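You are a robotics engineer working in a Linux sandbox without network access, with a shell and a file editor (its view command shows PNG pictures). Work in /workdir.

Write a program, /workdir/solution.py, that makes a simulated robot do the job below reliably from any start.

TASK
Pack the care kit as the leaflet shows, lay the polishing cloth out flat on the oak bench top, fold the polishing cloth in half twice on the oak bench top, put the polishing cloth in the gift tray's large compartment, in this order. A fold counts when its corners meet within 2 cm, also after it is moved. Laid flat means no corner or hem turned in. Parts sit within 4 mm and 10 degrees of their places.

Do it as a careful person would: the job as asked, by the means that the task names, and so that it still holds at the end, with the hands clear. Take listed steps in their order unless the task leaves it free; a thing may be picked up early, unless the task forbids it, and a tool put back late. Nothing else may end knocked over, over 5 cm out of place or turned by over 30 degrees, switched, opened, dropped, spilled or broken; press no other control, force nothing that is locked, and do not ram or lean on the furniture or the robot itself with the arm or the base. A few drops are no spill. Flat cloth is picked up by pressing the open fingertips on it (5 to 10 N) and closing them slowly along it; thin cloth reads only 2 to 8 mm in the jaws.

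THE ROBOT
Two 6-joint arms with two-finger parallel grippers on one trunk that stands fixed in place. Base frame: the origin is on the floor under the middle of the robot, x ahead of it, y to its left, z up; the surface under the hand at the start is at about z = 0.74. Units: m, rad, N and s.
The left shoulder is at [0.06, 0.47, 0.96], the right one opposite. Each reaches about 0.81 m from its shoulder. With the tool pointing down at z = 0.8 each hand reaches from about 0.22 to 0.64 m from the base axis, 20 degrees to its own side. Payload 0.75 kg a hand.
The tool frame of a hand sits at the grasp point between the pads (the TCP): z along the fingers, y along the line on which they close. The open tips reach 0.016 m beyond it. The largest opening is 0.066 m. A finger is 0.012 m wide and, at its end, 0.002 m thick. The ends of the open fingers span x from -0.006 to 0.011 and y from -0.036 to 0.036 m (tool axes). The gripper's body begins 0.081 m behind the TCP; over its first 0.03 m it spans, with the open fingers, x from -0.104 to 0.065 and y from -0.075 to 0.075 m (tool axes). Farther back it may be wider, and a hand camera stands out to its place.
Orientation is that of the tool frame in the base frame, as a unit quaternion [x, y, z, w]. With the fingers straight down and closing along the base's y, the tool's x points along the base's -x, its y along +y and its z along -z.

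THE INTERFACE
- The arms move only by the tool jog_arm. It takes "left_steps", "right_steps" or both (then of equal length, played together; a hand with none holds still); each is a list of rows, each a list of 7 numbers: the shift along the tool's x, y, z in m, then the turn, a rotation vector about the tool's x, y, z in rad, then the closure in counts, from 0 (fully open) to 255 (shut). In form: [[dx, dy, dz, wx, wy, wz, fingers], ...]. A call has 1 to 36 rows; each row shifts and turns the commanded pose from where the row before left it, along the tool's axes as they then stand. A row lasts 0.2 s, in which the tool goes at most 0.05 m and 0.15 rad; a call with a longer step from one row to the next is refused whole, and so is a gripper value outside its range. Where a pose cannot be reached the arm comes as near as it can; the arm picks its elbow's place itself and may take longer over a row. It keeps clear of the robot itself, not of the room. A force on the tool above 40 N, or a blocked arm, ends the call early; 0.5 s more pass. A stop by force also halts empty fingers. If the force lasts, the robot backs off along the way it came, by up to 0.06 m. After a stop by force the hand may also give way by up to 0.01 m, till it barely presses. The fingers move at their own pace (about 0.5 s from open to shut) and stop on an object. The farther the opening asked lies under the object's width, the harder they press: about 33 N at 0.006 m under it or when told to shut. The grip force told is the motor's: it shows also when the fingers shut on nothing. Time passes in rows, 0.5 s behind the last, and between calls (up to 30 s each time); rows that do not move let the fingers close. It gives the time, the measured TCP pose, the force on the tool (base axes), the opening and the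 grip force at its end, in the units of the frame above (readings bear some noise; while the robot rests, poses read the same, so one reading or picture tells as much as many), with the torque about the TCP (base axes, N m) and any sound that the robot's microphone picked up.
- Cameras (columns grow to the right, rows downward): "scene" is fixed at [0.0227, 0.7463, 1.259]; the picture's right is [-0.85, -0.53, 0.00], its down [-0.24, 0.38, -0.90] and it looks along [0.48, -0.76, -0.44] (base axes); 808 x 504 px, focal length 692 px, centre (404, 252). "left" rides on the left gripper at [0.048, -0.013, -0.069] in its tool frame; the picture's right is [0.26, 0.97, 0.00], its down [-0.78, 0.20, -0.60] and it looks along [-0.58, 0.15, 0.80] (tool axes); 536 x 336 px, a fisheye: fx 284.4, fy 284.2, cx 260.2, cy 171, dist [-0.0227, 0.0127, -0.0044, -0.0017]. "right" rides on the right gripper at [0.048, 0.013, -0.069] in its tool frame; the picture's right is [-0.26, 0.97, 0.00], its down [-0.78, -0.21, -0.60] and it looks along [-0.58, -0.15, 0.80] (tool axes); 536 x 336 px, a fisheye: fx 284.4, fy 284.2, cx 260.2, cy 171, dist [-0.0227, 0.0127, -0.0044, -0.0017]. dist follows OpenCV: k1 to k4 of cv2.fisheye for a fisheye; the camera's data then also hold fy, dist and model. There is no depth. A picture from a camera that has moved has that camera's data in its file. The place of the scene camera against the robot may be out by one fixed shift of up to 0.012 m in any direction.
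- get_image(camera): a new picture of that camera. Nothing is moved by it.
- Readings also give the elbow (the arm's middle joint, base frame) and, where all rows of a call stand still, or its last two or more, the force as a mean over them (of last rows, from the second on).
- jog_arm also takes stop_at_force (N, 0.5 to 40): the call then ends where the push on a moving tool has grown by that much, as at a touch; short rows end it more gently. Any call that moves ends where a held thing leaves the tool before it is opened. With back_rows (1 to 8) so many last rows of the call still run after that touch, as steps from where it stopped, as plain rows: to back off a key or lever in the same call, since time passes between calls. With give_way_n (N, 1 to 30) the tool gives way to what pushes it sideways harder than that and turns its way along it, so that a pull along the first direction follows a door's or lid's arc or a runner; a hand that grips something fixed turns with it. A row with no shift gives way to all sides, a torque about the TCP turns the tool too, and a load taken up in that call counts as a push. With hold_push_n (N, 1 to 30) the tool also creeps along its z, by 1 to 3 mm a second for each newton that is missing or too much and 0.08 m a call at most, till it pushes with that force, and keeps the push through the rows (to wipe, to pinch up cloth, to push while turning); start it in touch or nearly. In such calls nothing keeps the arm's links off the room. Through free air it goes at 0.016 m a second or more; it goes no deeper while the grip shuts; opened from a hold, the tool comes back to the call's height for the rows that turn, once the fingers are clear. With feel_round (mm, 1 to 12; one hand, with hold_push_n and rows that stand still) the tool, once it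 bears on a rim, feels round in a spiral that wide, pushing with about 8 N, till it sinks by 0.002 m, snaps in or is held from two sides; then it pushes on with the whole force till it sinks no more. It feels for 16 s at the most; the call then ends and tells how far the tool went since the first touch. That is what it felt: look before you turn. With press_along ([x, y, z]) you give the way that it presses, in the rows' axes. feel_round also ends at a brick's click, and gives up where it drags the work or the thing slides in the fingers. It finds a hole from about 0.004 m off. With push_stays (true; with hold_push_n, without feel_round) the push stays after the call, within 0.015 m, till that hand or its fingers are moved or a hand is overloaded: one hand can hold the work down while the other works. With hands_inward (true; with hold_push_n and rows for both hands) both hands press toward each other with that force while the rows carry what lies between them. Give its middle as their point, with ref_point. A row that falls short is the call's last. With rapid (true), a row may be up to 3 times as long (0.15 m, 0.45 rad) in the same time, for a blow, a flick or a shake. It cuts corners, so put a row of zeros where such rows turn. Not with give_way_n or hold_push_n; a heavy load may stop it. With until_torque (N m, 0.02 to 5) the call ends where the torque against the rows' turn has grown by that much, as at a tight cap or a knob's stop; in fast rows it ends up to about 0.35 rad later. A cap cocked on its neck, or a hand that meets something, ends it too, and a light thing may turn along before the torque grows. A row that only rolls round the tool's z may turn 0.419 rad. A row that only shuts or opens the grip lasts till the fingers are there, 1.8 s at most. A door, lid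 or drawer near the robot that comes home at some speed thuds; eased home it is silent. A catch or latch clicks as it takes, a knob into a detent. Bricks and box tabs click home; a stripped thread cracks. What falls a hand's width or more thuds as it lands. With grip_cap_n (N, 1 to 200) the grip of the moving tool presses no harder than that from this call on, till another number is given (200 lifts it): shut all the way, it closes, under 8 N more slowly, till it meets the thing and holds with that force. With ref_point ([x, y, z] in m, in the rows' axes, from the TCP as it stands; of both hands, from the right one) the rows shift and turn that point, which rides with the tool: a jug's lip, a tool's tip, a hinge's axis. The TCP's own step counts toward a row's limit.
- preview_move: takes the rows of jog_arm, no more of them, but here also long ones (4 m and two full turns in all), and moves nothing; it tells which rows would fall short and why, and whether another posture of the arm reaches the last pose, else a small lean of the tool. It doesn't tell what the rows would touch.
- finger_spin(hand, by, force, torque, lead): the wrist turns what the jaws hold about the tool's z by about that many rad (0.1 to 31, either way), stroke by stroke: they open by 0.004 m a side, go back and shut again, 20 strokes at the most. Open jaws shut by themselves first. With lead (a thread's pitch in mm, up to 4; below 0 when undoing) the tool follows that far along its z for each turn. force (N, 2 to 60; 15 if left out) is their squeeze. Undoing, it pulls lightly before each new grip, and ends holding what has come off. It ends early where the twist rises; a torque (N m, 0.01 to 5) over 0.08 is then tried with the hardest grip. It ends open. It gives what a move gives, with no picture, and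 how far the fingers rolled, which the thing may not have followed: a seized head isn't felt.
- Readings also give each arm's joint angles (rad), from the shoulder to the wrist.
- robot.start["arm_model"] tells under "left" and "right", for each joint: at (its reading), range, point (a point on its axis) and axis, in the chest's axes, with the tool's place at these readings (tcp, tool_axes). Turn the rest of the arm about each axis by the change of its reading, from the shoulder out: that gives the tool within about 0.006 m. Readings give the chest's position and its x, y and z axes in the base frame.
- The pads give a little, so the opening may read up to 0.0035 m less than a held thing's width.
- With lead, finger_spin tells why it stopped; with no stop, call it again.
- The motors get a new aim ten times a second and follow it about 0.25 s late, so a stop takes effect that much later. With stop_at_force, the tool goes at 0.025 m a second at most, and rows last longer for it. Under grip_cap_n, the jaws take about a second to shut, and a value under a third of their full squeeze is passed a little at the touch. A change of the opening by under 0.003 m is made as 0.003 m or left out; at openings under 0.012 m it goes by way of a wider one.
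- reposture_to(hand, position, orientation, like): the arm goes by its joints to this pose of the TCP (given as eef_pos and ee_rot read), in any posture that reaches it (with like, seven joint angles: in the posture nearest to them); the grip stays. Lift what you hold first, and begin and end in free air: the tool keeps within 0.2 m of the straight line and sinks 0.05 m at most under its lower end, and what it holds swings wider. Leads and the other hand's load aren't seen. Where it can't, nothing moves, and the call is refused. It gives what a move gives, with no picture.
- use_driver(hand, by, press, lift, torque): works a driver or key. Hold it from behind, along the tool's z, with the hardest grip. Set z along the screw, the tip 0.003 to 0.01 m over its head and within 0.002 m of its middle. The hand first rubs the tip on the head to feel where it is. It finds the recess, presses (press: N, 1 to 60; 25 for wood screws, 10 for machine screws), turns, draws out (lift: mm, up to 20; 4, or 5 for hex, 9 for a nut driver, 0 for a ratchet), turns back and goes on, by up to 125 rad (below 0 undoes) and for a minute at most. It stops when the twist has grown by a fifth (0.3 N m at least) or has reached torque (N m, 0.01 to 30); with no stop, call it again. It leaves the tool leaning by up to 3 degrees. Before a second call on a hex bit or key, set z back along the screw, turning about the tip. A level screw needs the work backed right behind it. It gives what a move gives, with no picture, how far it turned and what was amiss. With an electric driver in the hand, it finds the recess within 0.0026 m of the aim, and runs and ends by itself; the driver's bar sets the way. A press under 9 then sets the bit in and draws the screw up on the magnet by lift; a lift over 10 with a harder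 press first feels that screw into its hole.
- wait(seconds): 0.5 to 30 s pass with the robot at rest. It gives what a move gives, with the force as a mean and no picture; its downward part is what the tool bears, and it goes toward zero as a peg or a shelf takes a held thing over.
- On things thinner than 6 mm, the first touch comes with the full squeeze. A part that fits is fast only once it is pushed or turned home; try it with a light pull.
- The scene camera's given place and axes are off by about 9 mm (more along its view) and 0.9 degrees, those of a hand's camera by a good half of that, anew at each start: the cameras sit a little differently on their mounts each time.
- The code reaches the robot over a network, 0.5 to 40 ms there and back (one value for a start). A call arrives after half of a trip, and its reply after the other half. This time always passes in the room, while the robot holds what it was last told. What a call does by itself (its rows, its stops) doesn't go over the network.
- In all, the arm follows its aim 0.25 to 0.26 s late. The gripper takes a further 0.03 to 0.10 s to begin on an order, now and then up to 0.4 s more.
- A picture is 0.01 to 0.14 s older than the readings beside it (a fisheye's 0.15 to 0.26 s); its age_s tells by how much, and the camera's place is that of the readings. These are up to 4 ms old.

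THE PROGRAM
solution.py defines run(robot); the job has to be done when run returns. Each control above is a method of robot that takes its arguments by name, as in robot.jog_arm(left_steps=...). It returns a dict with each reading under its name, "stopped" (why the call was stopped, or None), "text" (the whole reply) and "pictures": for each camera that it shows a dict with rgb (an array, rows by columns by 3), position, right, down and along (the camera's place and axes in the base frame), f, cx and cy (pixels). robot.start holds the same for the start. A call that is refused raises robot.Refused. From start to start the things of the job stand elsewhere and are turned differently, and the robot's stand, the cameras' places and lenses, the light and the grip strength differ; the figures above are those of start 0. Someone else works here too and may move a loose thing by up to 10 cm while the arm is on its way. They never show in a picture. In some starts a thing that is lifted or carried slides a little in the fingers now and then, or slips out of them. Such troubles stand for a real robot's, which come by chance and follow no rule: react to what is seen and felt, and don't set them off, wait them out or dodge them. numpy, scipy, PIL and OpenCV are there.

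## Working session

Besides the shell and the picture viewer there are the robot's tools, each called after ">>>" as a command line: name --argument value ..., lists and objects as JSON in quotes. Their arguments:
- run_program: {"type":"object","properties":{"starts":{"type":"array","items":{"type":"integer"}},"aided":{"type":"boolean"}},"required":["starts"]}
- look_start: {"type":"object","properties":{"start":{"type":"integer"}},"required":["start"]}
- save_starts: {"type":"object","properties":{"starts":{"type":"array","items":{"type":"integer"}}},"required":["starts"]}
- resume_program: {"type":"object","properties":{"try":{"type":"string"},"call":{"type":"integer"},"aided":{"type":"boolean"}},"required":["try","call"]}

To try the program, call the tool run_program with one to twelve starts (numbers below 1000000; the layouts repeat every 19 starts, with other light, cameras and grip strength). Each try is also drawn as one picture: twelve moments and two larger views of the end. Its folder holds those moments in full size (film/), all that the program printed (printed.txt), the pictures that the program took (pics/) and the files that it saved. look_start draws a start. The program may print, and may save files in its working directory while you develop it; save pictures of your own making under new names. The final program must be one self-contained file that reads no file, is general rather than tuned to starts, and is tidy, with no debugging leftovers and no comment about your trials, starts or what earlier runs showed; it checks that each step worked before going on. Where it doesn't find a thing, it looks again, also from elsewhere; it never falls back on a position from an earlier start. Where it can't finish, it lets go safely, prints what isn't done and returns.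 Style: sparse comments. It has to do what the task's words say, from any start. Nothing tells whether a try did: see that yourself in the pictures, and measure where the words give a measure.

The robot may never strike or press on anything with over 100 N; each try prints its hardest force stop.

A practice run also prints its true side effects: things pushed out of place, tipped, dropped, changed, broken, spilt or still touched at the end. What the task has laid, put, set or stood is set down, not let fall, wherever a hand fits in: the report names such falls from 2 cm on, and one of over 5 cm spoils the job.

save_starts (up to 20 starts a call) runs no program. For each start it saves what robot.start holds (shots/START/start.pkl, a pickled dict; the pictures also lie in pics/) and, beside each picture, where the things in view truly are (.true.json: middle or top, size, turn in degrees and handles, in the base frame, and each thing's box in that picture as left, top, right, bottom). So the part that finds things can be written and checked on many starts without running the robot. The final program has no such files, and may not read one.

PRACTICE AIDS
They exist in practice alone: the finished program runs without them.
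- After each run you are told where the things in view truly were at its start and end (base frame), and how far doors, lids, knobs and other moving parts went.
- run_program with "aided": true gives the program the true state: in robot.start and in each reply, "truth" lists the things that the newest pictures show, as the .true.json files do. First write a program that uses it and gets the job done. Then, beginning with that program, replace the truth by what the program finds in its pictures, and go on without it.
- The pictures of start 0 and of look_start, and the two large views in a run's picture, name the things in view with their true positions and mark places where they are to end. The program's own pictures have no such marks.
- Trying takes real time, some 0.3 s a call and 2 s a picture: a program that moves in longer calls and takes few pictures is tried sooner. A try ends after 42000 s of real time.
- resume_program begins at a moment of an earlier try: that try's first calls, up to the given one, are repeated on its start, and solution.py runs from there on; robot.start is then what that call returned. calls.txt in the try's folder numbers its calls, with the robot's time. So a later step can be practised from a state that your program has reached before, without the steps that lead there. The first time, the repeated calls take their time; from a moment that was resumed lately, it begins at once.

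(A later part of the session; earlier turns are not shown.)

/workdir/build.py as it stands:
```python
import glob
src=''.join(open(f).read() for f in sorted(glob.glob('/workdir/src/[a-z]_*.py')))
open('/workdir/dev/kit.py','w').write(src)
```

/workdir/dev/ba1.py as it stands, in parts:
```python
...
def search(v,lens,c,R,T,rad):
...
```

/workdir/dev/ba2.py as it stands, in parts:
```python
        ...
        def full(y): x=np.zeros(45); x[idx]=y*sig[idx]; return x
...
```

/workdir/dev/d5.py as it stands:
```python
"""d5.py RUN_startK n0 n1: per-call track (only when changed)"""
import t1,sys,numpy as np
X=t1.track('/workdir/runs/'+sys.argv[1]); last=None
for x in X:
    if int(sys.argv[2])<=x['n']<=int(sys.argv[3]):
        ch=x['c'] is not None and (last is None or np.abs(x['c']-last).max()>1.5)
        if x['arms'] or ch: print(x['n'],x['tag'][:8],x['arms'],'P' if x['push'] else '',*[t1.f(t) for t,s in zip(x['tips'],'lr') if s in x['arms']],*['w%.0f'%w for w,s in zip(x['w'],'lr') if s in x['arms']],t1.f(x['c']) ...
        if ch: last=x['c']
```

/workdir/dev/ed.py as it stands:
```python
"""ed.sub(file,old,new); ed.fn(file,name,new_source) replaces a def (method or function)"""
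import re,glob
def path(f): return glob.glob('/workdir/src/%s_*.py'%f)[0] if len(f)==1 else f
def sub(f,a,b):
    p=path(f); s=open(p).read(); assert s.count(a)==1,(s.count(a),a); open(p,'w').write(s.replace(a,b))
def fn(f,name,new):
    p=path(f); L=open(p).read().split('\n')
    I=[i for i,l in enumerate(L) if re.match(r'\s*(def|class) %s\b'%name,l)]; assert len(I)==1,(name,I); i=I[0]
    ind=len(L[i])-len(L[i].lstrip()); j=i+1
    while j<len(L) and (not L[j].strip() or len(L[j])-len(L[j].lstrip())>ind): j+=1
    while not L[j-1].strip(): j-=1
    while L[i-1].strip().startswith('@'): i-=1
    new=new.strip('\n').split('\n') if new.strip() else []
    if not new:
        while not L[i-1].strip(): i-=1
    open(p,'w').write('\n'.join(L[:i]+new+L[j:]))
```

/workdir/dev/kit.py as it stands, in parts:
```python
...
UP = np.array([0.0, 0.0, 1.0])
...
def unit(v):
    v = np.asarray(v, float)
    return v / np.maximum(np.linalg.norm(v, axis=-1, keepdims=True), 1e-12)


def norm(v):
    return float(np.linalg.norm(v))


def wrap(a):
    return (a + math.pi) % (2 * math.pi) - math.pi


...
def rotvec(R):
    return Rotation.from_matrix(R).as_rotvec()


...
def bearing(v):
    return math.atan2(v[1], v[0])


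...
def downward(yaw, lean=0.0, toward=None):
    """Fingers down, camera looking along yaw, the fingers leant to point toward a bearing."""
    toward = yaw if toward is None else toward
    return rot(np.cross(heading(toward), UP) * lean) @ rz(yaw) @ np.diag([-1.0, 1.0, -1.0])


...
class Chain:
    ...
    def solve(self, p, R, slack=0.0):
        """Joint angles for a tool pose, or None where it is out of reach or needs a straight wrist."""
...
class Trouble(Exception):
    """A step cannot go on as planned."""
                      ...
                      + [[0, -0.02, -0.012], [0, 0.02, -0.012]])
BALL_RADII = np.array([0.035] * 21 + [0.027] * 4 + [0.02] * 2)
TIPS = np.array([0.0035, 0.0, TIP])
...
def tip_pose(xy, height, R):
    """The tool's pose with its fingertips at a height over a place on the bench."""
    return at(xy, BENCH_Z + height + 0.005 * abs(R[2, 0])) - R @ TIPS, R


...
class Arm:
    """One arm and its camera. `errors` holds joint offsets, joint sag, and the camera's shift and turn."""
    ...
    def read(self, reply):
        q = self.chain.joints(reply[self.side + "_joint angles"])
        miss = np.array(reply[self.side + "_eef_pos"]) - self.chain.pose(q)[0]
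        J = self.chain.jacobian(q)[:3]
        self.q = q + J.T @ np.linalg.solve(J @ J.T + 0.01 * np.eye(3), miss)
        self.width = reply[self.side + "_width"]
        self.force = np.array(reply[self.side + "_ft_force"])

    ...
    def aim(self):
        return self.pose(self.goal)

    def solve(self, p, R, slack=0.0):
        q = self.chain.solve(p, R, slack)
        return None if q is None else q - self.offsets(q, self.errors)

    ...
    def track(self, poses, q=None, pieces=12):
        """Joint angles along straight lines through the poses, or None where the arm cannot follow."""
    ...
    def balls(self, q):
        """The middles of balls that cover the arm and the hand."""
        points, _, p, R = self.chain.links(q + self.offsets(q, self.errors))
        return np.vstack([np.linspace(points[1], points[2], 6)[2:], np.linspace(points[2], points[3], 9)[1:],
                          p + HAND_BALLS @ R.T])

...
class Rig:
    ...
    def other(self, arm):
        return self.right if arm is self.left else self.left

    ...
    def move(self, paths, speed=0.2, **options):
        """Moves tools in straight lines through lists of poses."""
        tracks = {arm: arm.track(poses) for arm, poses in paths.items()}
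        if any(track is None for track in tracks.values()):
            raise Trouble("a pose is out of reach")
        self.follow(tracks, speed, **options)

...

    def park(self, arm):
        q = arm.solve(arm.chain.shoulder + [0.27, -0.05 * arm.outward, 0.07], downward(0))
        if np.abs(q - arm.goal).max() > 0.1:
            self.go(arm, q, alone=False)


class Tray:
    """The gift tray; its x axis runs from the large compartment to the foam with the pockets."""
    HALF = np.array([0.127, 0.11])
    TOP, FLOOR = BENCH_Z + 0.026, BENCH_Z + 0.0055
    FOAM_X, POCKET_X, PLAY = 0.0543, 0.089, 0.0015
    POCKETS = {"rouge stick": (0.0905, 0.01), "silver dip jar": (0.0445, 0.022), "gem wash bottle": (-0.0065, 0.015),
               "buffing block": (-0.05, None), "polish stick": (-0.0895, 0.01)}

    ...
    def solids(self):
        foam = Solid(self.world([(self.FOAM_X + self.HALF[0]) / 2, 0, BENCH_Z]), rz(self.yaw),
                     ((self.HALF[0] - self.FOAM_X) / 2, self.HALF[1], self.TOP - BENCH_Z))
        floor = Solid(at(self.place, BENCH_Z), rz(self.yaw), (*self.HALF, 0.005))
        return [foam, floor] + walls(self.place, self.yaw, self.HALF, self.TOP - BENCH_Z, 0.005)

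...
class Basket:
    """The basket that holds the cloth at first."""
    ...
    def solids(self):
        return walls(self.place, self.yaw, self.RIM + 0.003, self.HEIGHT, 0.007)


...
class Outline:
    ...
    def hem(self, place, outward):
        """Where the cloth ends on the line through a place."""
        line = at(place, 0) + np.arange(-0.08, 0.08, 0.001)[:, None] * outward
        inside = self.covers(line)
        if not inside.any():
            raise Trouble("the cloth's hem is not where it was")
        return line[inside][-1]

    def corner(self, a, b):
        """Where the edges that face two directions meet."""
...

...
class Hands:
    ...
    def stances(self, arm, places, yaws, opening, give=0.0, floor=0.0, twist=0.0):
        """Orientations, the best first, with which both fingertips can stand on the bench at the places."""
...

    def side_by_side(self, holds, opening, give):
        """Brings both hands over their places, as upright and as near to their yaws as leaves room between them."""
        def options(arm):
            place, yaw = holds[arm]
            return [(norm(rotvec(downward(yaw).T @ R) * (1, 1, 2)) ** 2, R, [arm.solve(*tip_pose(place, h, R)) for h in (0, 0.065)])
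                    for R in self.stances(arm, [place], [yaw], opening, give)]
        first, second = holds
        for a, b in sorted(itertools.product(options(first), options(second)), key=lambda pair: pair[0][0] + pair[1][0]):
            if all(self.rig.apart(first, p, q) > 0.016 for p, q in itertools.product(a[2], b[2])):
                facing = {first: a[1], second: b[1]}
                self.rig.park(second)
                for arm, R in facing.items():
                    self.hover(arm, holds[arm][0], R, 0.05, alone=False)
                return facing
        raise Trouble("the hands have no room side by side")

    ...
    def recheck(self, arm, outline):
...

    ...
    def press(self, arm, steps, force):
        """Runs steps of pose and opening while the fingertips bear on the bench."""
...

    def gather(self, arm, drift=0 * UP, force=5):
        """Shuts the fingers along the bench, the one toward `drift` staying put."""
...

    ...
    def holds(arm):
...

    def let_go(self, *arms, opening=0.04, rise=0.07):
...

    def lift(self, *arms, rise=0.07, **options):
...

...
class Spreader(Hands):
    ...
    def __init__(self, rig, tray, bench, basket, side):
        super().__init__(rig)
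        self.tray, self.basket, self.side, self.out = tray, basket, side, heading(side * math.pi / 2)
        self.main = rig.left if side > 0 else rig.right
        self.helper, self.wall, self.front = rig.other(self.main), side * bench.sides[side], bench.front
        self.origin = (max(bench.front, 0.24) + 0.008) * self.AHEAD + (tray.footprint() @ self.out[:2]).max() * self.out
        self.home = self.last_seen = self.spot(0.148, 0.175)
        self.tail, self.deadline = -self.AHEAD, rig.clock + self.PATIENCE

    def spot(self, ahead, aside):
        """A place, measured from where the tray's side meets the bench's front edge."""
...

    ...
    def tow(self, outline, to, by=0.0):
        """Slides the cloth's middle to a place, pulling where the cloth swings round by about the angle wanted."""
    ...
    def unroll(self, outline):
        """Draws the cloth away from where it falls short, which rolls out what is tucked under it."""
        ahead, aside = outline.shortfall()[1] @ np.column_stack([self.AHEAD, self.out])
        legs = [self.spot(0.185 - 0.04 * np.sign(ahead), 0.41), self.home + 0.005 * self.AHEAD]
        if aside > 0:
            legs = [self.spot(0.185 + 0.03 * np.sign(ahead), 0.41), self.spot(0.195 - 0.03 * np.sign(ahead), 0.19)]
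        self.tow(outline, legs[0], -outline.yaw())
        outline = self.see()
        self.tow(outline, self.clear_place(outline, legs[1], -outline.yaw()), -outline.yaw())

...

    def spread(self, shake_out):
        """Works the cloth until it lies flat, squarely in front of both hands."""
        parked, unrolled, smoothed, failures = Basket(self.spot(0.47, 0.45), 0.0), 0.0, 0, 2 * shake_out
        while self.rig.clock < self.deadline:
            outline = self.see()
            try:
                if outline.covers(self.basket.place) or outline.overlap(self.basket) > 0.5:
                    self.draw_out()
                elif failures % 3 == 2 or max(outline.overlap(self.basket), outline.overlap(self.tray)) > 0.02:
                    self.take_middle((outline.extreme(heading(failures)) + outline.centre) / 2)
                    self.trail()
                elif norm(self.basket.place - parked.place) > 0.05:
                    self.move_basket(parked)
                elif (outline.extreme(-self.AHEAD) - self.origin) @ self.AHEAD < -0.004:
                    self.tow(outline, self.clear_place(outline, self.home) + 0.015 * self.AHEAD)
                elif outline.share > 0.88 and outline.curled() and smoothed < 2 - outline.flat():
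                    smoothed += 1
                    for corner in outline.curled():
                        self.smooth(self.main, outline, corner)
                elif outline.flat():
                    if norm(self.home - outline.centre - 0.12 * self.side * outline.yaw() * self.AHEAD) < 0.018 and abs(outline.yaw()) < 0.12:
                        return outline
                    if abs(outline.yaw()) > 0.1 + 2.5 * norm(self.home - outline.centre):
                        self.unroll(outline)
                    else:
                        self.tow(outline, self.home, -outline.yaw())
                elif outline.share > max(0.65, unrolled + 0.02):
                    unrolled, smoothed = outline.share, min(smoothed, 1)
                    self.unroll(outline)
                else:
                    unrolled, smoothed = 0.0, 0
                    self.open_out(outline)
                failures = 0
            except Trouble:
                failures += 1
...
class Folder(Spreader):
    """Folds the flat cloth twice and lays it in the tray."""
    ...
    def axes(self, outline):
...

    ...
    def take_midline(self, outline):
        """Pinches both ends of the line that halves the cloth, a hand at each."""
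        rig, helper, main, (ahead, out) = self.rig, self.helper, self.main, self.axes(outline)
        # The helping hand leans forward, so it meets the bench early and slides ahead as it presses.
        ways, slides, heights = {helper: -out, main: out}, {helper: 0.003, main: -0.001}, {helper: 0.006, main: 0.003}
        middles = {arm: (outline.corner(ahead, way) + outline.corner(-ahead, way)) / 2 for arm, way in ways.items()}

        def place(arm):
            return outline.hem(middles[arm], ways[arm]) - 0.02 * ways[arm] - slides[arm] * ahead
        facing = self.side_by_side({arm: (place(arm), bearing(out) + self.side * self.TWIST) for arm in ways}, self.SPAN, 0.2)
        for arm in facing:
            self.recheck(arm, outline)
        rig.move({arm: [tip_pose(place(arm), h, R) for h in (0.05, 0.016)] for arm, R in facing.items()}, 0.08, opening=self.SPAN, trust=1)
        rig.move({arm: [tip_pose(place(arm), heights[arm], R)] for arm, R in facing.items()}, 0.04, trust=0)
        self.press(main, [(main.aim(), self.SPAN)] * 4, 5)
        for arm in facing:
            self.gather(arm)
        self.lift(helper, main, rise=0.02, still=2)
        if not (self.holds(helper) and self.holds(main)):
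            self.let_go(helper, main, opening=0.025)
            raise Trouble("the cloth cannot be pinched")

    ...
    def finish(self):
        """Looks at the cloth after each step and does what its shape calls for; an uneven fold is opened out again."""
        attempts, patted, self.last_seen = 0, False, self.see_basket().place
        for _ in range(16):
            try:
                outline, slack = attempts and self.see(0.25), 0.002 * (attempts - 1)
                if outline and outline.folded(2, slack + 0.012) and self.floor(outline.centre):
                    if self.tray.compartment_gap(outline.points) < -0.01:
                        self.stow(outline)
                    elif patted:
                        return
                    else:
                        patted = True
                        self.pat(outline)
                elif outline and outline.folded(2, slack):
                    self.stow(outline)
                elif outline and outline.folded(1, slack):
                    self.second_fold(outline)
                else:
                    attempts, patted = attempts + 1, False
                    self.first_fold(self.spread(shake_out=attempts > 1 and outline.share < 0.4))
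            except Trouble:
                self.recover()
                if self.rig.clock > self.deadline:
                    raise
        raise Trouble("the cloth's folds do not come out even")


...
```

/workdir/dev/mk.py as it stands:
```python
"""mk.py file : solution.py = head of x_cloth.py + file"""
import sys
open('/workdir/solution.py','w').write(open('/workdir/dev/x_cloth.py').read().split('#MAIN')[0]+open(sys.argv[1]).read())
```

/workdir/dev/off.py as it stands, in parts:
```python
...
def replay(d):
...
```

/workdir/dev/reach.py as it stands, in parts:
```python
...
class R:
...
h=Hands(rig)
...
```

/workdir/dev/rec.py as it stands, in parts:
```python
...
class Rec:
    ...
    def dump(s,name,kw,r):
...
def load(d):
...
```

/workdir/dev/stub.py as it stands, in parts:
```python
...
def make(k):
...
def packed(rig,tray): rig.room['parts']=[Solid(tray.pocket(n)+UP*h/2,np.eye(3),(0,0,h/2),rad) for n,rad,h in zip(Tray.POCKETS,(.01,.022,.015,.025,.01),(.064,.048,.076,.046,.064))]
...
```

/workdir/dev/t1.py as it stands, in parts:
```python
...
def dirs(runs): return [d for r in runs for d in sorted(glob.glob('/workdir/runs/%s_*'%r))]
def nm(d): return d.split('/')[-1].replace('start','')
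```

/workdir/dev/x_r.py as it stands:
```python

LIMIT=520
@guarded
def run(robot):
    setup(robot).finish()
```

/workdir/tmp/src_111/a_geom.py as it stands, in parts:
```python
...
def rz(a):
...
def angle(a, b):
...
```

```bash
cd /workdir/dev; cat > d11.py <<'EOF'
"""calls in which the robot says an arm would meet something, with model distance"""
from off import *
import t1
for d in t1.dirs(sys.argv[1:]):
    L=load(d); st=L[0][3]; arms={s:Arm(st,s) for s in('left','right')}; k=0; low=(9,)
    for n,name,kw,r,tag in L:
        if 'left_eef_pos' in r and name=='jog_arm':
            for a in arms.values(): a.read(r)
            l,rr=arms['left'],arms['right']; D=np.linalg.norm(l.balls(l.q)[:,None]-rr.balls(rr.q),axis=-1)-BALL_RADII-BALL_RADII[:,None]
            ij=np.unravel_index(D.argmin(),D.shape); low=min(low,(round(D.min(),3),n,tag,int(ij[0]),int(ij[1])))
            m=re.search(r'(\w+) hand out of reach.*?\((.*?)\)',r['text'])
            if m and 'meet' in m.group(2) and k<3: k+=1; print('   ',t1.nm(d),n,tag,m.group(1),m.group(2),'%.3f'%D.min(),ij)
    print(t1.nm(d),low,flush=True)
EOF
timeout 580 python3 d11.py 116 115
```

```text
116_1 (np.float64(0.015), 198, 'second_fold', 14, 12)
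    116_10 22 see_basket right row 14: the arm would meet the robot's body; short by 0.003 m and 0.035 rad 0.632 (np.int64(17), np.int64(3))
    116_10 143 see left row 2: the arm would meet the other arm; short by 0.007 m and 0.0 rad 0.008 (np.int64(12), np.int64(9))
    116_10 144 see left row 1: the arm would meet the other arm; short by 0.02 m and 0.017 rad 0.008 (np.int64(12), np.int64(9))
116_10 (np.float64(0.008), 143, 'see', 12, 9)
116_11 (np.float64(-0.001), 202, 'second_fold', 14, 12)
116_13 (np.float64(0.019), 199, 'second_fold', 14, 12)
116_14 (np.float64(0.016), 84, 'take_hem', 12, 12)
116_17 (np.float64(0.015), 135, 'first_fold', 12, 14)
116_2 (np.float64(0.009), 83, 'take_hem', 12, 12)
116_3 (np.float64(-0.006), 94, 'take_hem', 12, 12)
116_4 (np.float64(0.005), 175, 'second_fold', 14, 12)
116_6 (np.float64(0.013), 201, 'second_fold', 14, 12)
116_8 (np.float64(0.018), 208, 'second_fold', 14, 12)
116_9 (np.float64(0.002), 216, 'second_fold', 14, 12)
115_106 (np.float64(0.008), 410, 'second_fold', 14, 12)
115_107 (np.float64(0.008), 536, 'second_fold', 14, 12)
115_108 (np.float64(0.006), 78, 'release', 20, 26)
    115_109 632 see right row 19: the arm would meet the robot's body; short by 0.003 m and 0.052 rad 0.619 (np.int64(17), np.int64(3))
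115_109 (np.float64(0.001), 68, 'enters', 12, 24)
115_110 (np.float64(0.012), 188, 'release', 17, 25)
    115_111 267 see_basket right row 35: the arm would meet the robot's body; short by 0.004 m and 0.035 rad 0.575 (np.int64(17), np.int64(3))
115_111 (np.float64(0.013), 412, 'second_fold', 14, 12)
115_112 (np.float64(0.005), 221, 'release', 21, 25)
115_113 (np.float64(0.003), 72, 'enters', 12, 12)
115_114 (np.float64(0.014), 227, 'release', 21, 25)
115_115 (np.float64(0.003), 172, 'insert', 17, 25)
115_116 (np.float64(0.003), 229, 'insert', 12, 24)
115_117 (np.float64(0.003), 138, 'release', 12, 26)
```

```bash
cd /workdir/dev; cat > d12.py <<'EOF'
from off import *
import t1,collections
T=collections.defaultdict(list)
for d in t1.dirs(sys.argv[1:]):
    L=load(d); st=L[0][3]; arms={s:Arm(st,s) for s in('left','right')}; low={}
    for n,name,kw,r,tag in L:
        if 'left_eef_pos' in r and name=='jog_arm':
            for a in arms.values(): a.read(r)
            l,rr=arms['left'],arms['right']; D=np.linalg.norm(l.balls(l.q)[:,None]-rr.balls(rr.q),axis=-1)-BALL_RADII-BALL_RADII[:,None]
            low[tag]=min(low.get(tag,9),D[:,7:11].min(),D[7:11].min())
    for t,v in low.items(): T[t].append(round(v*1000))
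for t,v in T.items():
    if min(v)<60: print(t,v)
EOF
timeout 580 python3 d12.py 116
```

```text
see [351, 8, 295, 294, 284, 291, 284, 306, 282, 281, 296, 277]
take_hem [139, 119, 29, 138, 117, 151, 43, 60, 142, 140, 141, 134]
first_fold [54, 26, 52, 55, 58, 46, 49, 47, 34, 53, 50, 33]
```

```bash
cd /workdir/dev; python3 - <<'EOF'
from ed import *
sub('c','BALL_RADII = np.array([0.035] * 21 + [0.027] * 4 + [0.02] * 2)','BALL_RADII = np.array([0.035] * 8 + [0.048] * 3 + [0.035] * 10 + [0.027] * 4 + [0.02] * 2)')
fn('d','park','''
    def park(self, arm):
        """Takes an arm out of the way; if the other one blocks it, that one goes first."""
        def withdraw(arm):
            q = arm.solve(arm.chain.shoulder + [0.27, -0.05 * arm.outward, 0.07], downward(0))
            if np.abs(q - arm.goal).max() > 0.1:
                self.go(arm, q, alone=False)
        try:
            withdraw(arm)
        except Trouble:
            withdraw(self.other(arm))
            withdraw(arm)
''')
sub('m','''        # The helping hand leans forward, so it meets the bench early and slides ahead as it presses.
        ways, slides, heights = {helper: -out, main: out}, {helper: 0.003, main: -0.001}, {helper: 0.006, main: 0.003}
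''','''        ways, leads, heights = {helper: -out, main: out}, {helper: 0.0025, main: 0.001}, {helper: 0.006, main: 0.003}
''')
sub('m','- slides[arm] * ahead','+ leads[arm] * ahead')
EOF
for s in 1 11 13 3 14 17 2 4 6 8 9; do echo -n "$s: "; grep -E " (size|CHECK|F1|F2) " ../runs/116_start$s/log.txt | head -4 | awk '{$1="";$2=""; printf "%s", $0}'; echo; done
```

```text
1:   F1 [[14, -2, -6], [10, -8, 2]]  size [139, 286] 0.47  F2 [[-13, 4, 3], [-122, 85, 4], [23, 21, 6]] 158 159  CHECK [156, 157] 0.25
11:   F1 [[12, -7, -9], [6, -18, 3]]  size [141, 284] 0.48  F2 [[-2, 4, 2], [-2, 16, 4], [-5, 8, 6]] 16 17  size [137, 143] 0.24
13:   F1 [[18, 1, -8], [12, -28, -3]]  size [151, 284] 0.50  F2 [[18, 33, 0], [-16, 3, 2], [-3, 3, 3]] 45 45  size [150, 150] 0.26
3:   F1 [[6, -2, -6], [1, -13, -8]]  size [144, 286] 0.48  F2 [[-9, 4, 3], [-13, -5, 5], [9, 13, 10]] 28 29  size [142, 146] 0.25
14:   F1 [[1, -4, -9], [-5, 4, -1]]  size [147, 284] 0.49  F2 [[1, 4, 4], [1, 3, 5], [-1, 2, 8]] 4 8  size [140, 151] 0.25
17:   F1 [[-1, -3, -9], [-8, 3, -2]]  size [145, 282] 0.48  F2 [[0, 5, 2], [2, 5, 9], [1, 2, 16]] 5 16  size [138, 142] 0.23
2:   F1 [[-1, -3, -7], [-7, 0, -3]]  size [150, 286] 0.49  F2 [[3, 7, 1], [0, 8, 13], [-2, 4, 19]] 8 20  size [139, 154] 0.25
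4:   F1 [[-5, -7, -5], [-11, 3, -1]]  size [148, 282] 0.49  F2 [[5, 8, 4], [7, 10, 16], [10, 10, 16]] 14 21  size [136, 142] 0.23
6:   F1 [[4, -4, -3], [-8, 1, -7]]  size [144, 280] 0.48  F2 [[-1, 6, 2], [-1, 2, 3], [-2, -1, 6]] 7 8  size [143, 151] 0.25
8:   F1 [[-1, -4, -8], [-11, 3, -2]]  size [151, 280] 0.48  F2 [[1, 6, 2], [-2, 2, 4], [-3, -2, 6]] 9 10  size [140, 150] 0.25
9:   F1 [[-5, -6, -4], [0, 14, -3]]  size [145, 282] 0.48  F2 [[5, 6, 1], [3, 15, 3], [-4, 16, 9]] 16 19  size [140, 146] 0.24
```

```bash
cd /workdir/dev; cat t1.py | head -40; cat > d13.py <<'EOF'
"""F1: pinch offset/inset vs outcome"""
import t1,sys,numpy as np,pickle
from numpy.linalg import norm
from kit import *
O=[]
for d in t1.dirs(sys.argv[1:]):
    try: X=t1.track(d)
    except Exception as e: continue
    I=[i for i,x in enumerate(X) if x['tag']=='take_midline' and x['push'] and x['arms']=='l']
    if not I: continue
    i=I[0]; c=X[i-1]['c']; T=X[i-1]['tips']; R=X[i-1]['R']
    if not(c[0,0]>c[3,0]+200 and c[1,1]>c[0,1]+200): continue
    F=[x for x in X[i:i+12] if x['tag']=='first_fold' and x['arms']=='lr']
    if len(F)<3 or len(X)<i+18: continue
    e=X[i+17]['c']; h=F[1]['c']
    def off(c,t,a,b,R):
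        u=unit((c[a]-c[b])*[1,1,0]); v=np.cross(UP,u); v*=np.sign(v@(c.mean(0)-c[a])); m=t-(c[a]+c[b])/2
        return [m@u,m@v,wrap(2*(bearing(R[:,1])-bearing(u)))/2]
    O.append((t1.nm(d),off(c,T[0],1,2,R[0]),off(c,T[1],0,3,R[1]),h[1]-h[2],h[0]-h[3],e[1]-e[2],e[0]-e[3],c))
pickle.dump(O,open('/workdir/tmp/f1.pkl','wb')); print(len(O))
EOF
timeout 580 python3 d13.py 108 109 110 111 112 113 114 115 116; python3 - <<'EOF'
import pickle,numpy as np,cv2
O=pickle.load(open('/workdir/tmp/f1.pkl','rb'))
im=np.full((520,1300,3),255,np.uint8)
for k in (0,1):
    P=lambda a,b:(int(300+650*k+a*20),int(500-(b-8)*20))
    for a in range(-10,16,5): cv2.line(im,P(a,8),P(a,32),(220,)*3); cv2.putText(im,str(a),P(a,7.3),0,.45,(0,0,0))
    for b in range(10,32,5): cv2.line(im,P(-13,b),P(15,b),(220,)*3); cv2.putText(im,str(b),P(-14.5,b),0,.45,(0,0,0))
    for o in O:
        v=o[3+k][2]+5; col=(0,0,255) if v>12 else (255,0,0) if v<-12 else (0,140,0)
        cv2.circle(im,P(*o[1+k][:2]),3,col,-1); cv2.putText(im,'%d'%v,P(*o[1+k][:2]),0,.4,col)
cv2.imwrite('/workdir/tmp/m.png',im)
for o in O:
    if max(abs(o[3][2]+5),abs(o[4][2]+5))>12: print(o[0],np.round(o[1],1),np.round(o[2],1),o[3].round(),o[4].round(),o[5][:2].round(),o[6][:2].round())
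print(np.std([o[1] for o in O],0),np.mean([o[1] for o in O],0),np.std([o[2] for o in O],0),np.mean([o[2] for o in O],0))
EOF
```

```text
"""t1.py RUNS: caches per call (n,name,tag,tips L,R,widths,corners,tray) into runs/*/track.pkl"""
from off import *
import tracer,os
def quick(d):
    out=[]
    for p in [d+'/log.pkl']+sorted(glob.glob(d+'/log_*.pkl')):
      with open(p,'rb') as f:
        while True:
            try: x=pickle.load(f)
            except Exception: break
            x[3].pop('pictures'); out.append(x)
    return out
def track(d):
    if os.path.exists(d+'/track.pkl'): return pickle.load(open(d+'/track.pkl','rb'))
    ctx,off,_=tracer.U(open(max(glob.glob(d+'/state*.pkl'),key=lambda p:(len(p),p)),'rb')).load(); f=ctx['f']; f=getattr(f,'folder',f); T={}; X=[]
    for k,name,kw,rep,tag in quick(d):
        for t in rep.get('truth') or []: T[t['name']]=t
        if 'left_eef_pos' in rep:
            for a in f.rig.arms: a.read(rep)
        c=T.get('polishing cloth'); tr=T.get('gift tray')
        X.append(dict(n=k,name=name,tag=tag,arms=''.join(s[0] for s in('left','right') if s+'_steps' in kw),push=kw.get('hold_push_n'),tips=[1000*(a.tips()-[0,0,.74]) for a in f.rig.arms],R=[a.pose()[1] for a in f.rig.arms],w=[1000*a.width for a in f.rig.arms],F=[a.force for a in f.rig.arms],
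          c=None if not c else 1000*(np.array(c['own_corners'])+off-[0,0,.74]),fresh=any(t['name']=='polishing cloth' for t in rep.get('truth') or []),tray=tr and (np.array(tr['centre'][:2])*1000,tr.get('turn',tr.get('turn_deg'))),stopped=rep.get('stopped'),cloth=c))
    pickle.dump(X,open(d+'/track.pkl','wb')); return X
f=lambda v:str(np.round(v).astype(int).tolist()).replace(' ','')
def dirs(runs): return [d for r in runs for d in sorted(glob.glob('/workdir/runs/%s_*'%r))]
def nm(d): return d.split('/')[-1].replace('start','')
70
109_16 [ 4.7  9.4 -0.2] [-3.3 18.8 -0.2] [-2. 24.  8.] [ 1. 33. -4.] [-9.  4.] [-3. -2.]
109_17 [ 4.4  9.2 -0.1] [-7.4 24.  -0.2] [ 6. 26.  7.] [  4.   8. -10.] [ 4. 18.] [-3. -9.]
112_100 [10.6 18.4  0. ] [-7.1 21.6 -0.2] [-8. 10. -8.] [  3.  16. -23.] [-15.   3.] [-10. -28.]
113_2 [12.7  5.5 -0.1] [-7.6 17.3 -0.2] [ 5.  1. 11.] [ 2. 22. -7.] [ 8. 32.] [-3. -4.]
115_106 [ 2.9 12.6 -0.2] [-1.9 25.  -0.2] [-5.  3. 10.] [-1. 22. -1.] [-10.   9.] [-5.  1.]
115_109 [ 7.  12.4  0. ] [ 0.1 23.1 -0.1] [  8.   6. -10.] [17. -5.  8.] [5. 1.] [15. 15.]
115_112 [12.4 16.3 -0. ] [-0.9 18.9 -0.2] [-3.  3. 17.] [-2. 10. -7.] [-7. 14.] [-3. -5.]
115_117 [10.3 14.6 -0.2] [-2.9 20.6 -0.2] [-23.  25.  27.] [-15.  26. -10.] [-21.  34.] [-17.   1.]
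116_1 [-2.8 14.3  0. ] [ 0.8 21.6 -0.2] [ 25.   3. -25.] [18. 20. -6.] [10. -8.] [14. -2.]
116_11 [-0.4 17.4  0. ] [-3.3 25.7 -0.2] [ 10.  15. -26.] [12. 11. -7.] [  6. -18.] [12. -7.]
116_13 [-3.3 13.8  0. ] [-1.7 20.4 -0.2] [ 15.  14. -37.] [19. 12. -2.] [ 12. -28.] [18.  1.]
[3.94218756 2.63081735 0.0922917 ] [ 3.1416449  13.87185136 -0.12187002] [3.26732242 3.90369717 0.01250666] [-3.27717752 21.4138104  -0.18953575]
```

View /workdir/tmp/m.png

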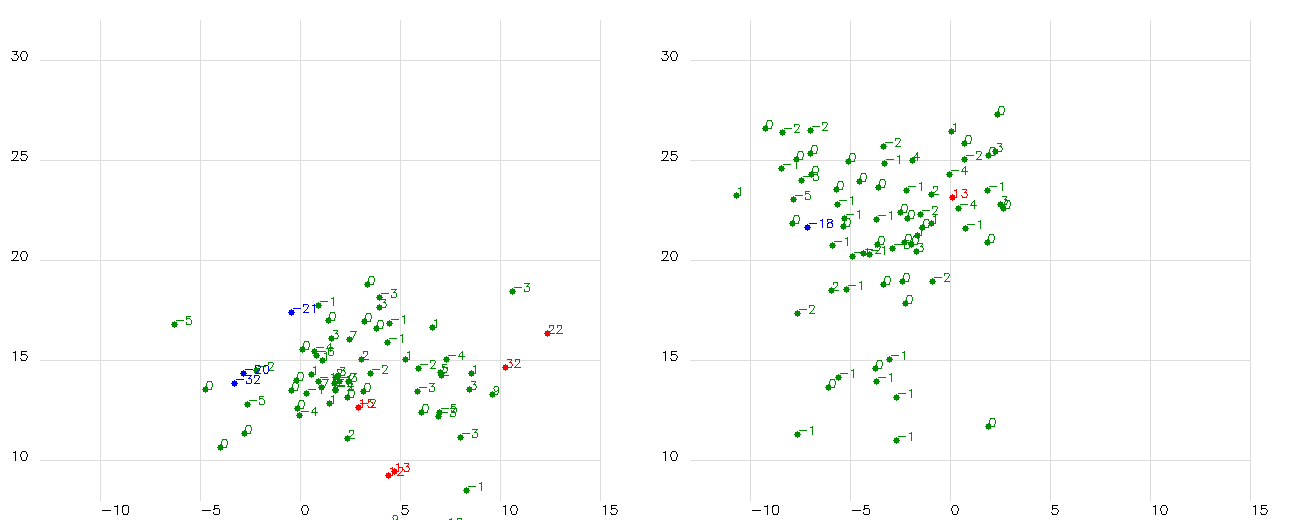

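```bash
cd /workdir/dev; python3 ../build.py; python3 - <<'EOF'
import pickle,numpy as np
O=pickle.load(open('/workdir/tmp/f1.pkl','rb'))
for lo,hi in ((-.5,-.15),(-.15,-.05),(-.05,.3)):
    S=[o for o in O if lo<o[1][2]<=hi]; print(lo,hi,len(S)); print('  ',' '.join('%d/%d:%d,%d'%(o[1][0],o[1][1],o[5][0],o[5][1]) for o in sorted(S,key=lambda o:o[1][0])))
EOF
cat > b2.py <<'EOF'
from stub import *
for k in (5,14):
    rig,tray,bench,basket=make(k); packed(rig,tray); f=Folder(rig,tray,bench,basket,-1); f.basket=Basket(f.spot(.47,.45),0.); rig.room['basket']=f.basket.solids(); f.hover=lambda *a,**k:None
    print(k,f.origin,f.home)
    for yaw in (-.1,0,.1):
        for dy in (.02,0,-.02):
            s=''
            for dx in (-.02,0,.02):
                c=f.home+[dx-.12*yaw*-1,dy,0]; out=rz(yaw)@f.out
                for give in (0,.2):
                    try:
                        F=f.side_by_side({f.helper:(c-.12*out,bearing(out)-.2),f.main:(c+.12*out,bearing(out)-.2)},.04,give); R=F[f.helper]; s+=' %.1f/%+.1f'%(angle(R[:,2],-UP),wrap(2*(bearing(R[:,1])-yaw))/2)
                    except Trouble: s+='    --   '
                s+=' |'
            print('yaw %+.1f dy %+.2f'%(yaw,dy),s)
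EOF
timeout 500 python3 b2.py; grep -n "def downward" -A8 ../src/a_geom.py
```

```text
-0.5 -0.15 45
   -6/16:3,-5 -4/13:-7,3 -3/10:-6,-2 -2/11:-9,3 -2/14:-5,3 0/13:-11,3 0/13:-9,1 0/12:-8,7 0/12:-11,0 0/15:-8,4 0/14:-5,4 0/13:-8,3 0/17:-7,2 1/13:-8,0 1/14:-10,3 1/16:-4,3 1/12:-11,6 1/16:-8,0 1/13:-7,4 1/14:-6,5 1/14:-11,4 1/13:-12,3 2/11:-5,1 2/13:-9,4 2/12:-10,9 3/15:-10,1 3/13:-7,1 3/16:-7,2 3/18:-6,4 3/16:2,1 3/17:-5,3 4/9:-8,4 5/15:-9,4 5/14:-9,1 6/12:-7,3 6/16:-10,4 6/12:-12,3 7/14:6,19 7/14:6,5 8/11:-12,2 8/8:-4,-2 8/13:-3,6 8/14:-8,2 9/13:-13,1 10/14:-21,34
-0.15 -0.05 4
   4/9:4,18 4/6:0,14 7/6:3,8 12/5:8,31
-0.05 0.3 21
   -3/13:12,-27 -2/14:10,-8 -2/12:-7,0 0/17:6,-18 0/13:-5,4 0/15:0,8 0/15:-8,1 1/13:-6,3 1/13:-6,2 2/13:2,4 2/16:-6,9 2/12:-4,4 3/14:-3,1 3/18:-6,-1 4/15:-2,0 4/16:-2,2 5/13:-4,1 6/12:5,1 7/15:-7,-3 10/18:-15,3 12/16:-7,14
5 [ 0.252  -0.0312  0.    ] [ 0.4    -0.2062  0.    ]
yaw -0.1 dy +0.02  0.3/-0.2 0.3/-0.2 |    --    0.3/+0.0 |    --    0.4/+0.0 |
yaw -0.1 dy +0.00  0.5/-0.2 0.5/-0.2 | 0.6/-0.2 0.6/-0.2 |    --    0.6/+0.0 |
yaw -0.1 dy -0.02  0.7/-0.2 0.5/+0.0 |    --    0.6/+0.0 |    --       --    |
yaw +0.0 dy +0.02  0.3/-0.2 0.3/-0.2 |    --    0.3/+0.0 |    --    0.4/+0.0 |
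yaw +0.0 dy +0.00  0.4/-0.2 0.4/-0.2 | 0.5/-0.2 0.5/-0.2 |    --    0.5/+0.0 |
yaw +0.0 dy -0.02  0.6/-0.2 0.6/-0.2 | 0.7/-0.2 0.7/-0.2 |    --    0.7/+0.0 |
yaw +0.1 dy +0.02  0.3/-0.2 0.3/-0.2 | 0.3/-0.2 0.3/-0.2 | 0.4/-0.2 0.4/-0.2 |
yaw +0.1 dy +0.00  0.4/-0.2 0.4/-0.2 | 0.5/-0.2 0.5/-0.2 | 0.6/-0.2 0.6/-0.2 |
yaw +0.1 dy -0.02  0.5/-0.2 0.5/-0.2 | 0.6/-0.2 0.6/-0.2 |    --    0.6/+0.0 |
14 [ 0.248  -0.0242  0.    ] [ 0.396  -0.1992  0.    ]
yaw -0.1 dy +0.02  0.3/-0.2 0.3/-0.2 |    --    0.3/+0.0 |    --       --    |
yaw -0.1 dy +0.00  0.4/-0.2 0.4/-0.2 |    --    0.4/+0.0 |    --       --    |
yaw -0.1 dy -0.02  0.6/-0.2 0.4/+0.0 |    --    0.5/+0.0 |    --       --    |
yaw +0.0 dy +0.02  0.2/-0.2 0.2/-0.2 | 0.3/-0.2 0.3/-0.2 |    --    0.3/+0.0 |
yaw +0.0 dy +0.00  0.4/-0.2 0.4/-0.2 | 0.4/-0.2 0.4/-0.2 |    --       --    |
yaw +0.0 dy -0.02  0.5/-0.2 0.5/-0.2 | 0.6/-0.2 0.6/-0.2 |    --    0.6/+0.0 |
yaw +0.1 dy +0.02  0.2/-0.2 0.2/-0.2 | 0.3/-0.2 0.3/-0.2 |    --       --    |
yaw +0.1 dy +0.00  0.3/-0.2 0.3/-0.2 | 0.4/-0.2 0.4/-0.2 |    --    0.4/+0.0 |
yaw +0.1 dy -0.02  0.4/-0.2 0.4/-0.2 | 0.5/-0.2 0.5/-0.2 |    --    0.5/+0.0 |
77:def downward(yaw, lean=0.0, toward=None):
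78-    """Fingers down, camera looking along yaw, the fingers leant to point toward a bearing."""
79-    toward = yaw if toward is None else toward
80-    return rot(np.cross(heading(toward), UP) * lean) @ rz(yaw) @ np.diag([-1.0, 1.0, -1.0])
81-
82-
83-def blend(R0, R1, share):
84-    return R0 @ rot(rotvec(R0.T @ R1) * share)
85-
```

```bash
cd /workdir/dev; python3 - <<'EOF'
import pickle,numpy as np
from kit import *
O=pickle.load(open('/workdir/tmp/f1.pkl','rb'))
A=[]
for o in O[-34:]:
    c=o[7]; yaw=bearing(c[0]+c[1]-c[2]-c[3]+np.cross(c[1]+c[2]-c[0]-c[3],UP)); A.append([*c.mean(0)[:2],100*yaw,c[:,0].min(),100*o[1][2]])
A=np.array(A); print(A.round().astype(int).T); print(A.mean(0),A.std(0))
EOF
grep -h -B2 " tow@" ../runs/116_start{2,4,6,8}/log.txt | grep -E "see@|tow@" | cut -c1-170 | head -24
```

```text
[[ 414  416  422  421  412  414  414  409  408  418  417  412  414  413
   407  412  412  412  416  412  410  418  416  415  422  417  419  403
   422  418  409  408  414  401]
 [-202 -195 -205 -196 -198 -195 -209 -203 -197 -213 -201 -197 -201 -198
  -203 -200 -203 -199 -199 -199 -206 -200 -198 -197 -206 -200 -197 -202
  -205 -206 -200 -203 -204 -208]
 [  -2   -1    1    0    0   -2    2   -2   -2    1   -3   -1   -3   -3
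    -3   -3   -1   -4   -4   -2    2   -1   -1   -8    0   -1   -5   -2
    -2   -4   -1   -3    0    0]
 [ 277  277  280  281  271  272  271  271  269  277  278  275  272  273
   268  268  275  268  274  272  265  278  276  267  281  279  275  265
   282  275  269  264  274  264]
 [ -13  -17  -21  -19  -18    1  -22  -19  -20  -21  -16  -21  -17  -18
     3  -18  -18    0  -16  -18  -17  -19  -20    3  -18    2    1    2
   -18    2  -18    1  -20  -14]]
[ 413.64096018 -201.29341164   -1.6867703   273.08948959  -13.12558061] [5.06766688 4.17675005 2.04940331 5.05482365 9.03402242]
  97  193      see@88  share 0.94 c[360, -226] short 16  w30.0/65.9 [[512,-360,1],[502,-94,3],[228,-98,0],[232,-366,5]] 0.97
 102  204      tow@97   w30.0/11.7 [[606,-365,1],[608,-93,3],[334,-92,3],[328,-356,7]] 0.99
 123  238    see@115  share 0.94 c[464, -223] short 14  w30.0/65.9 [[606,-365,1],[608,-93,3],[334,-89,3],[328,-356,7]] 0.99
 128  247    tow@123   w30.0/12.1 [[554,-344,1],[561,-79,3],[283,-64,2],[275,-334,6]] 0.99
  98  199      see@89  share 0.95 c[365, -227] short 11  w29.6/65.9 [[500,-377,1],[515,-106,1],[237,-88,2],[224,-358,-2]] 0.99
 103  210      tow@98   w29.6/11.5 [[599,-366,1],[594,-91,1],[316,-97,2],[323,-365,5]] 1.00
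 111  222    see@103  share 0.94 c[455, -225] short 13  w29.6/65.7 [[599,-366,1],[594,-91,1],[316,-97,2],[323,-365,5]] 1.00
 116  232    tow@111   w29.6/12.2 [[546,-337,1],[549,-69,1],[269,-61,1],[272,-334,4]] 1.00
 107  223      see@100  share 0.92 c[358, -226] short 16  w29.6/65.9 [[493,-371,1],[500,-99,1],[239,-94,18],[212,-351,3]] 0.99
 112  233      tow@107   w29.6/12.5 [[608,-360,1],[595,-85,1],[328,-103,17],[328,-362,3]] 0.98
 133  268    see@125  share 0.95 c[442, -201] short 12  w29.6/65.9 [[591,-335,1],[576,-66,1],[301,-77,10],[313,-345,3]] 0.99
 138  278    tow@133   w29.6/11.7 [[543,-343,1],[548,-73,1],[274,-64,11],[264,-332,3]] 1.00
 111  232      see@104  share 0.85 c[364, -237] short 20  w29.8/66.0 [[495,-379,1],[492,-105,2],[228,-113,-26],[228,-370,-23]] 0.93
 116  243      tow@111   w29.8/11.5 [[617,-374,1],[615,-97,2],[337,-106,1],[340,-366,7]] 0.99
 144  294    see@138  share 0.92 c[476, -233] short 19  w29.8/65.7 [[617,-374,1],[615,-98,2],[338,-105,1],[340,-366,7]] 1.00
 149  304    tow@144   w29.8/11.8 [[552,-342,1],[553,-70,2],[274,-70,1],[276,-334,7]] 0.99
```

```bash
cd /workdir/dev; python3 - <<'EOF'
from ed import *
fn('m','take_midline','''
    def midline(self, outline):
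        """For each hand the end of the line that halves the cloth, and the way outward there."""
        ahead, out = self.axes(outline)
        return {arm: ((outline.corner(ahead, way) + outline.corner(-ahead, way)) / 2 + 0.002 * ahead, way)
                for arm, way in ((self.helper, -out), (self.main, out))}

    def pinch_at(self, outline, place, way):
        """The place and yaw of a pinch on the midline. Jaws set a little askew keep both halves in line."""
        return outline.hem(place, way) - 0.02 * way, outline.yaw() + self.side * (math.pi / 2 + self.TWIST)

    def foldable(self, outline):
        place, yaw = self.pinch_at(outline, *self.midline(outline)[self.helper])
        return abs(outline.yaw()) < 0.12 and next(self.stances(self.helper, [place], [yaw], self.SPAN), None) is not None

    def take_midline(self, outline):
        """Pinches both ends of the line that halves the cloth, a hand at each."""
        rig, helper, main, ends = self.rig, self.helper, self.main, self.midline(outline)
        facing = self.side_by_side({arm: self.pinch_at(outline, *ends[arm]) for arm in ends}, self.SPAN)
        for arm in ends:
            self.recheck(arm, outline)

        def pose(arm, height):
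            return tip_pose(self.pinch_at(outline, *ends[arm])[0], height, facing[arm])
        rig.move({arm: [pose(arm, 0.05), pose(arm, 0.016)] for arm in ends}, 0.08, opening=self.SPAN, trust=1)
        rig.move({helper: [pose(helper, 0.006)], main: [pose(main, 0.003)]}, 0.04, trust=0)
        self.press(main, [(main.aim(), self.SPAN)] * 4, 5)
        for arm in ends:
            self.gather(arm)
        self.lift(helper, main, rise=0.02, still=2)
        if not (self.holds(helper) and self.holds(main)):
            self.let_go(helper, main, opening=0.025)
            raise Trouble("the cloth cannot be pinched")
''')
sub('l','''    def side_by_side(self, holds, opening, give):
        """Brings both hands over their places, as upright and as near to their yaws as leaves room between them."""
        def options(arm):
            place, yaw = holds[arm]
            return [(norm(rotvec(downward(yaw).T @ R) * (1, 1, 2)) ** 2, R, [arm.solve(*tip_pose(place, h, R)) for h in (0, 0.065)])
                    for R in self.stances(arm, [place], [yaw], opening, give)]
''','''    def side_by_side(self, holds, opening):
        """Brings both hands over their places, as upright as leaves room between them."""
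        def options(arm):
            place, yaw = holds[arm]
            return [(R[2, 2], R, [arm.solve(*tip_pose(place, h, R)) for h in (0, 0.065)])
                    for R in self.stances(arm, [place], [yaw], opening)]
''')
sub('l','''    def spread(self, shake_out):
        """Works the cloth until it lies flat, squarely in front of both hands."""''','''    def spread(self, in_reach, shake_out):
        """Works the cloth until it lies flat, squarely in front of both hands."""''')
sub('l','''                    if norm(self.home - outline.centre - 0.12 * self.side * outline.yaw() * self.AHEAD) < 0.018 and abs(outline.yaw()) < 0.12:
''','''                    if norm(self.home - outline.centre) < 0.02 and in_reach(outline):
''')
sub('l','self.tow(outline, self.home, -outline.yaw())\n                elif','self.tow(outline, self.home + 0.006 * unit(self.home - outline.centre), -outline.yaw() - 0.03 * self.side)\n                elif')
sub('l','self.spot(0.148, 0.175)','self.spot(0.142, 0.17)')
sub('m','self.spread(shake_out=attempts > 1 and outline.share < 0.4)','self.spread(self.foldable, shake_out=attempts > 1 and outline.share < 0.4)')
sub('l','@ self.AHEAD < -0.004:','@ self.AHEAD < -0.009:')
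sub('l','self.home + 0.005 * self.AHEAD]','self.home + 0.008 * self.AHEAD]')
EOF
python3 ../build.py; timeout 580 python3 a.py 'g1|f1|pair' | cut -c1-100; python3 mk.py x_r.py; timeout 400 python3 smoke.py 116_start4 | tail -2 | cut -c1-200; python3 d5.py 116_start3 146 156 | cut -c1-200
```

```text
5 g1(-0.115, 0) the hands have no room side by side  [('first_fold', 2279), ('take_midline', 2261), 
5 g1(-0.115, 1) the hands have no room side by side  [('first_fold', 2279), ('take_midline', 2261), 
5 g1(-0.115, 2) the hands have no room side by side  [('first_fold', 2279), ('take_midline', 2261), 
5 g1(-0.115, 6) the hands have no room side by side  [('first_fold', 2279), ('take_midline', 2261), 
5 g1(-0.115, 7) the hands have no room side by side  [('first_fold', 2279), ('take_midline', 2261), 
5 g1(0, 2) the hands have no room side by side  [('first_fold', 2279), ('take_midline', 2261), ('sid
14 f1(0, 0.011, 0) the hands have no room side by side  [('first_fold', 2279), ('take_midline', 2261
14 g1(-0.115, 0) the hands have no room side by side  [('first_fold', 2279), ('take_midline', 2261),
14 g1(-0.115, 1) the hands have no room side by side  [('first_fold', 2279), ('take_midline', 2261),
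14 g1(-0.115, 6) the hands have no room side by side  [('first_fold', 2279), ('take_midline', 2261),
14 g1(-0.115, 7) the hands have no room side by side  [('first_fold', 2279), ('take_midline', 2261),
14 g1(0, 0) the hands have no room side by side  [('first_fold', 2279), ('take_midline', 2261), ('si
14 g1(0, 1) the hands have no room side by side  [('first_fold', 2279), ('take_midline', 2261), ('si
14 g1(0, 7) the hands have no room side by side  [('first_fold', 2279), ('take_midline', 2261), ('si
14 g1(0.115, 0) the hands have no room side by side  [('first_fold', 2279), ('take_midline', 2261), 
 229  456   size [139, 155] 0.25 gap 9
 229  456  finish@0   w18.3/65.9 [[314,25,6],[324,27,11],[326,24,11],[323,22,8]] 0.26
146 take_mid r  [399,-319,63] w50 [[545,-348,2],[552,-83,3],[274,-62,6],[265,-335,6]] 
149 take_mid lr  [406,-81,15] [401,-318,15] w40 w41  
150 take_mid lr  [409,-87,15] [401,-318,4] w40 w41  
151 take_mid r P [403,-318,2] w40 [[545,-348,2],[552,-83,3],[274,-63,6],[267,-336,6]] 
152 take_mid l P [409,-92,11] w2 [[545,-349,1],[547,-84,2],[296,-57,6],[267,-331,6]] 
153 take_mid r P [403,-318,2] w5 [[525,-362,1],[551,-88,3],[295,-66,6],[287,-341,6]] 
154 take_mid lr  [405,-83,11] [401,-319,25] w0 w2 [[519,-366,1],[558,-95,3],[291,-67,7],[287,-341,5]] 
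155 take_mid lr  [406,-85,19] [402,-318,26] w25 w25  
156 take_mid lr  [407,-88,90] [402,-319,92] w25 w25  
```

```bash
cd /workdir/dev; python3 - <<'EOF'
from ed import *
sub('m','outline.hem(place, way) - 0.02 * way,','outline.hem(place, way) - 0.021 * way + 0.0015 * self.out,')
sub('l','self.spot(0.142, 0.17)','self.spot(0.141, 0.168)')
EOF
python3 ../build.py; python3 mk.py x_r.py; timeout 400 python3 smoke.py 116_start4 | tail -1 | cut -c1-200
```

```text
 229  456  finish@0   w18.3/65.9 [[314,25,6],[324,27,11],[326,24,11],[323,22,8]] 0.26
```

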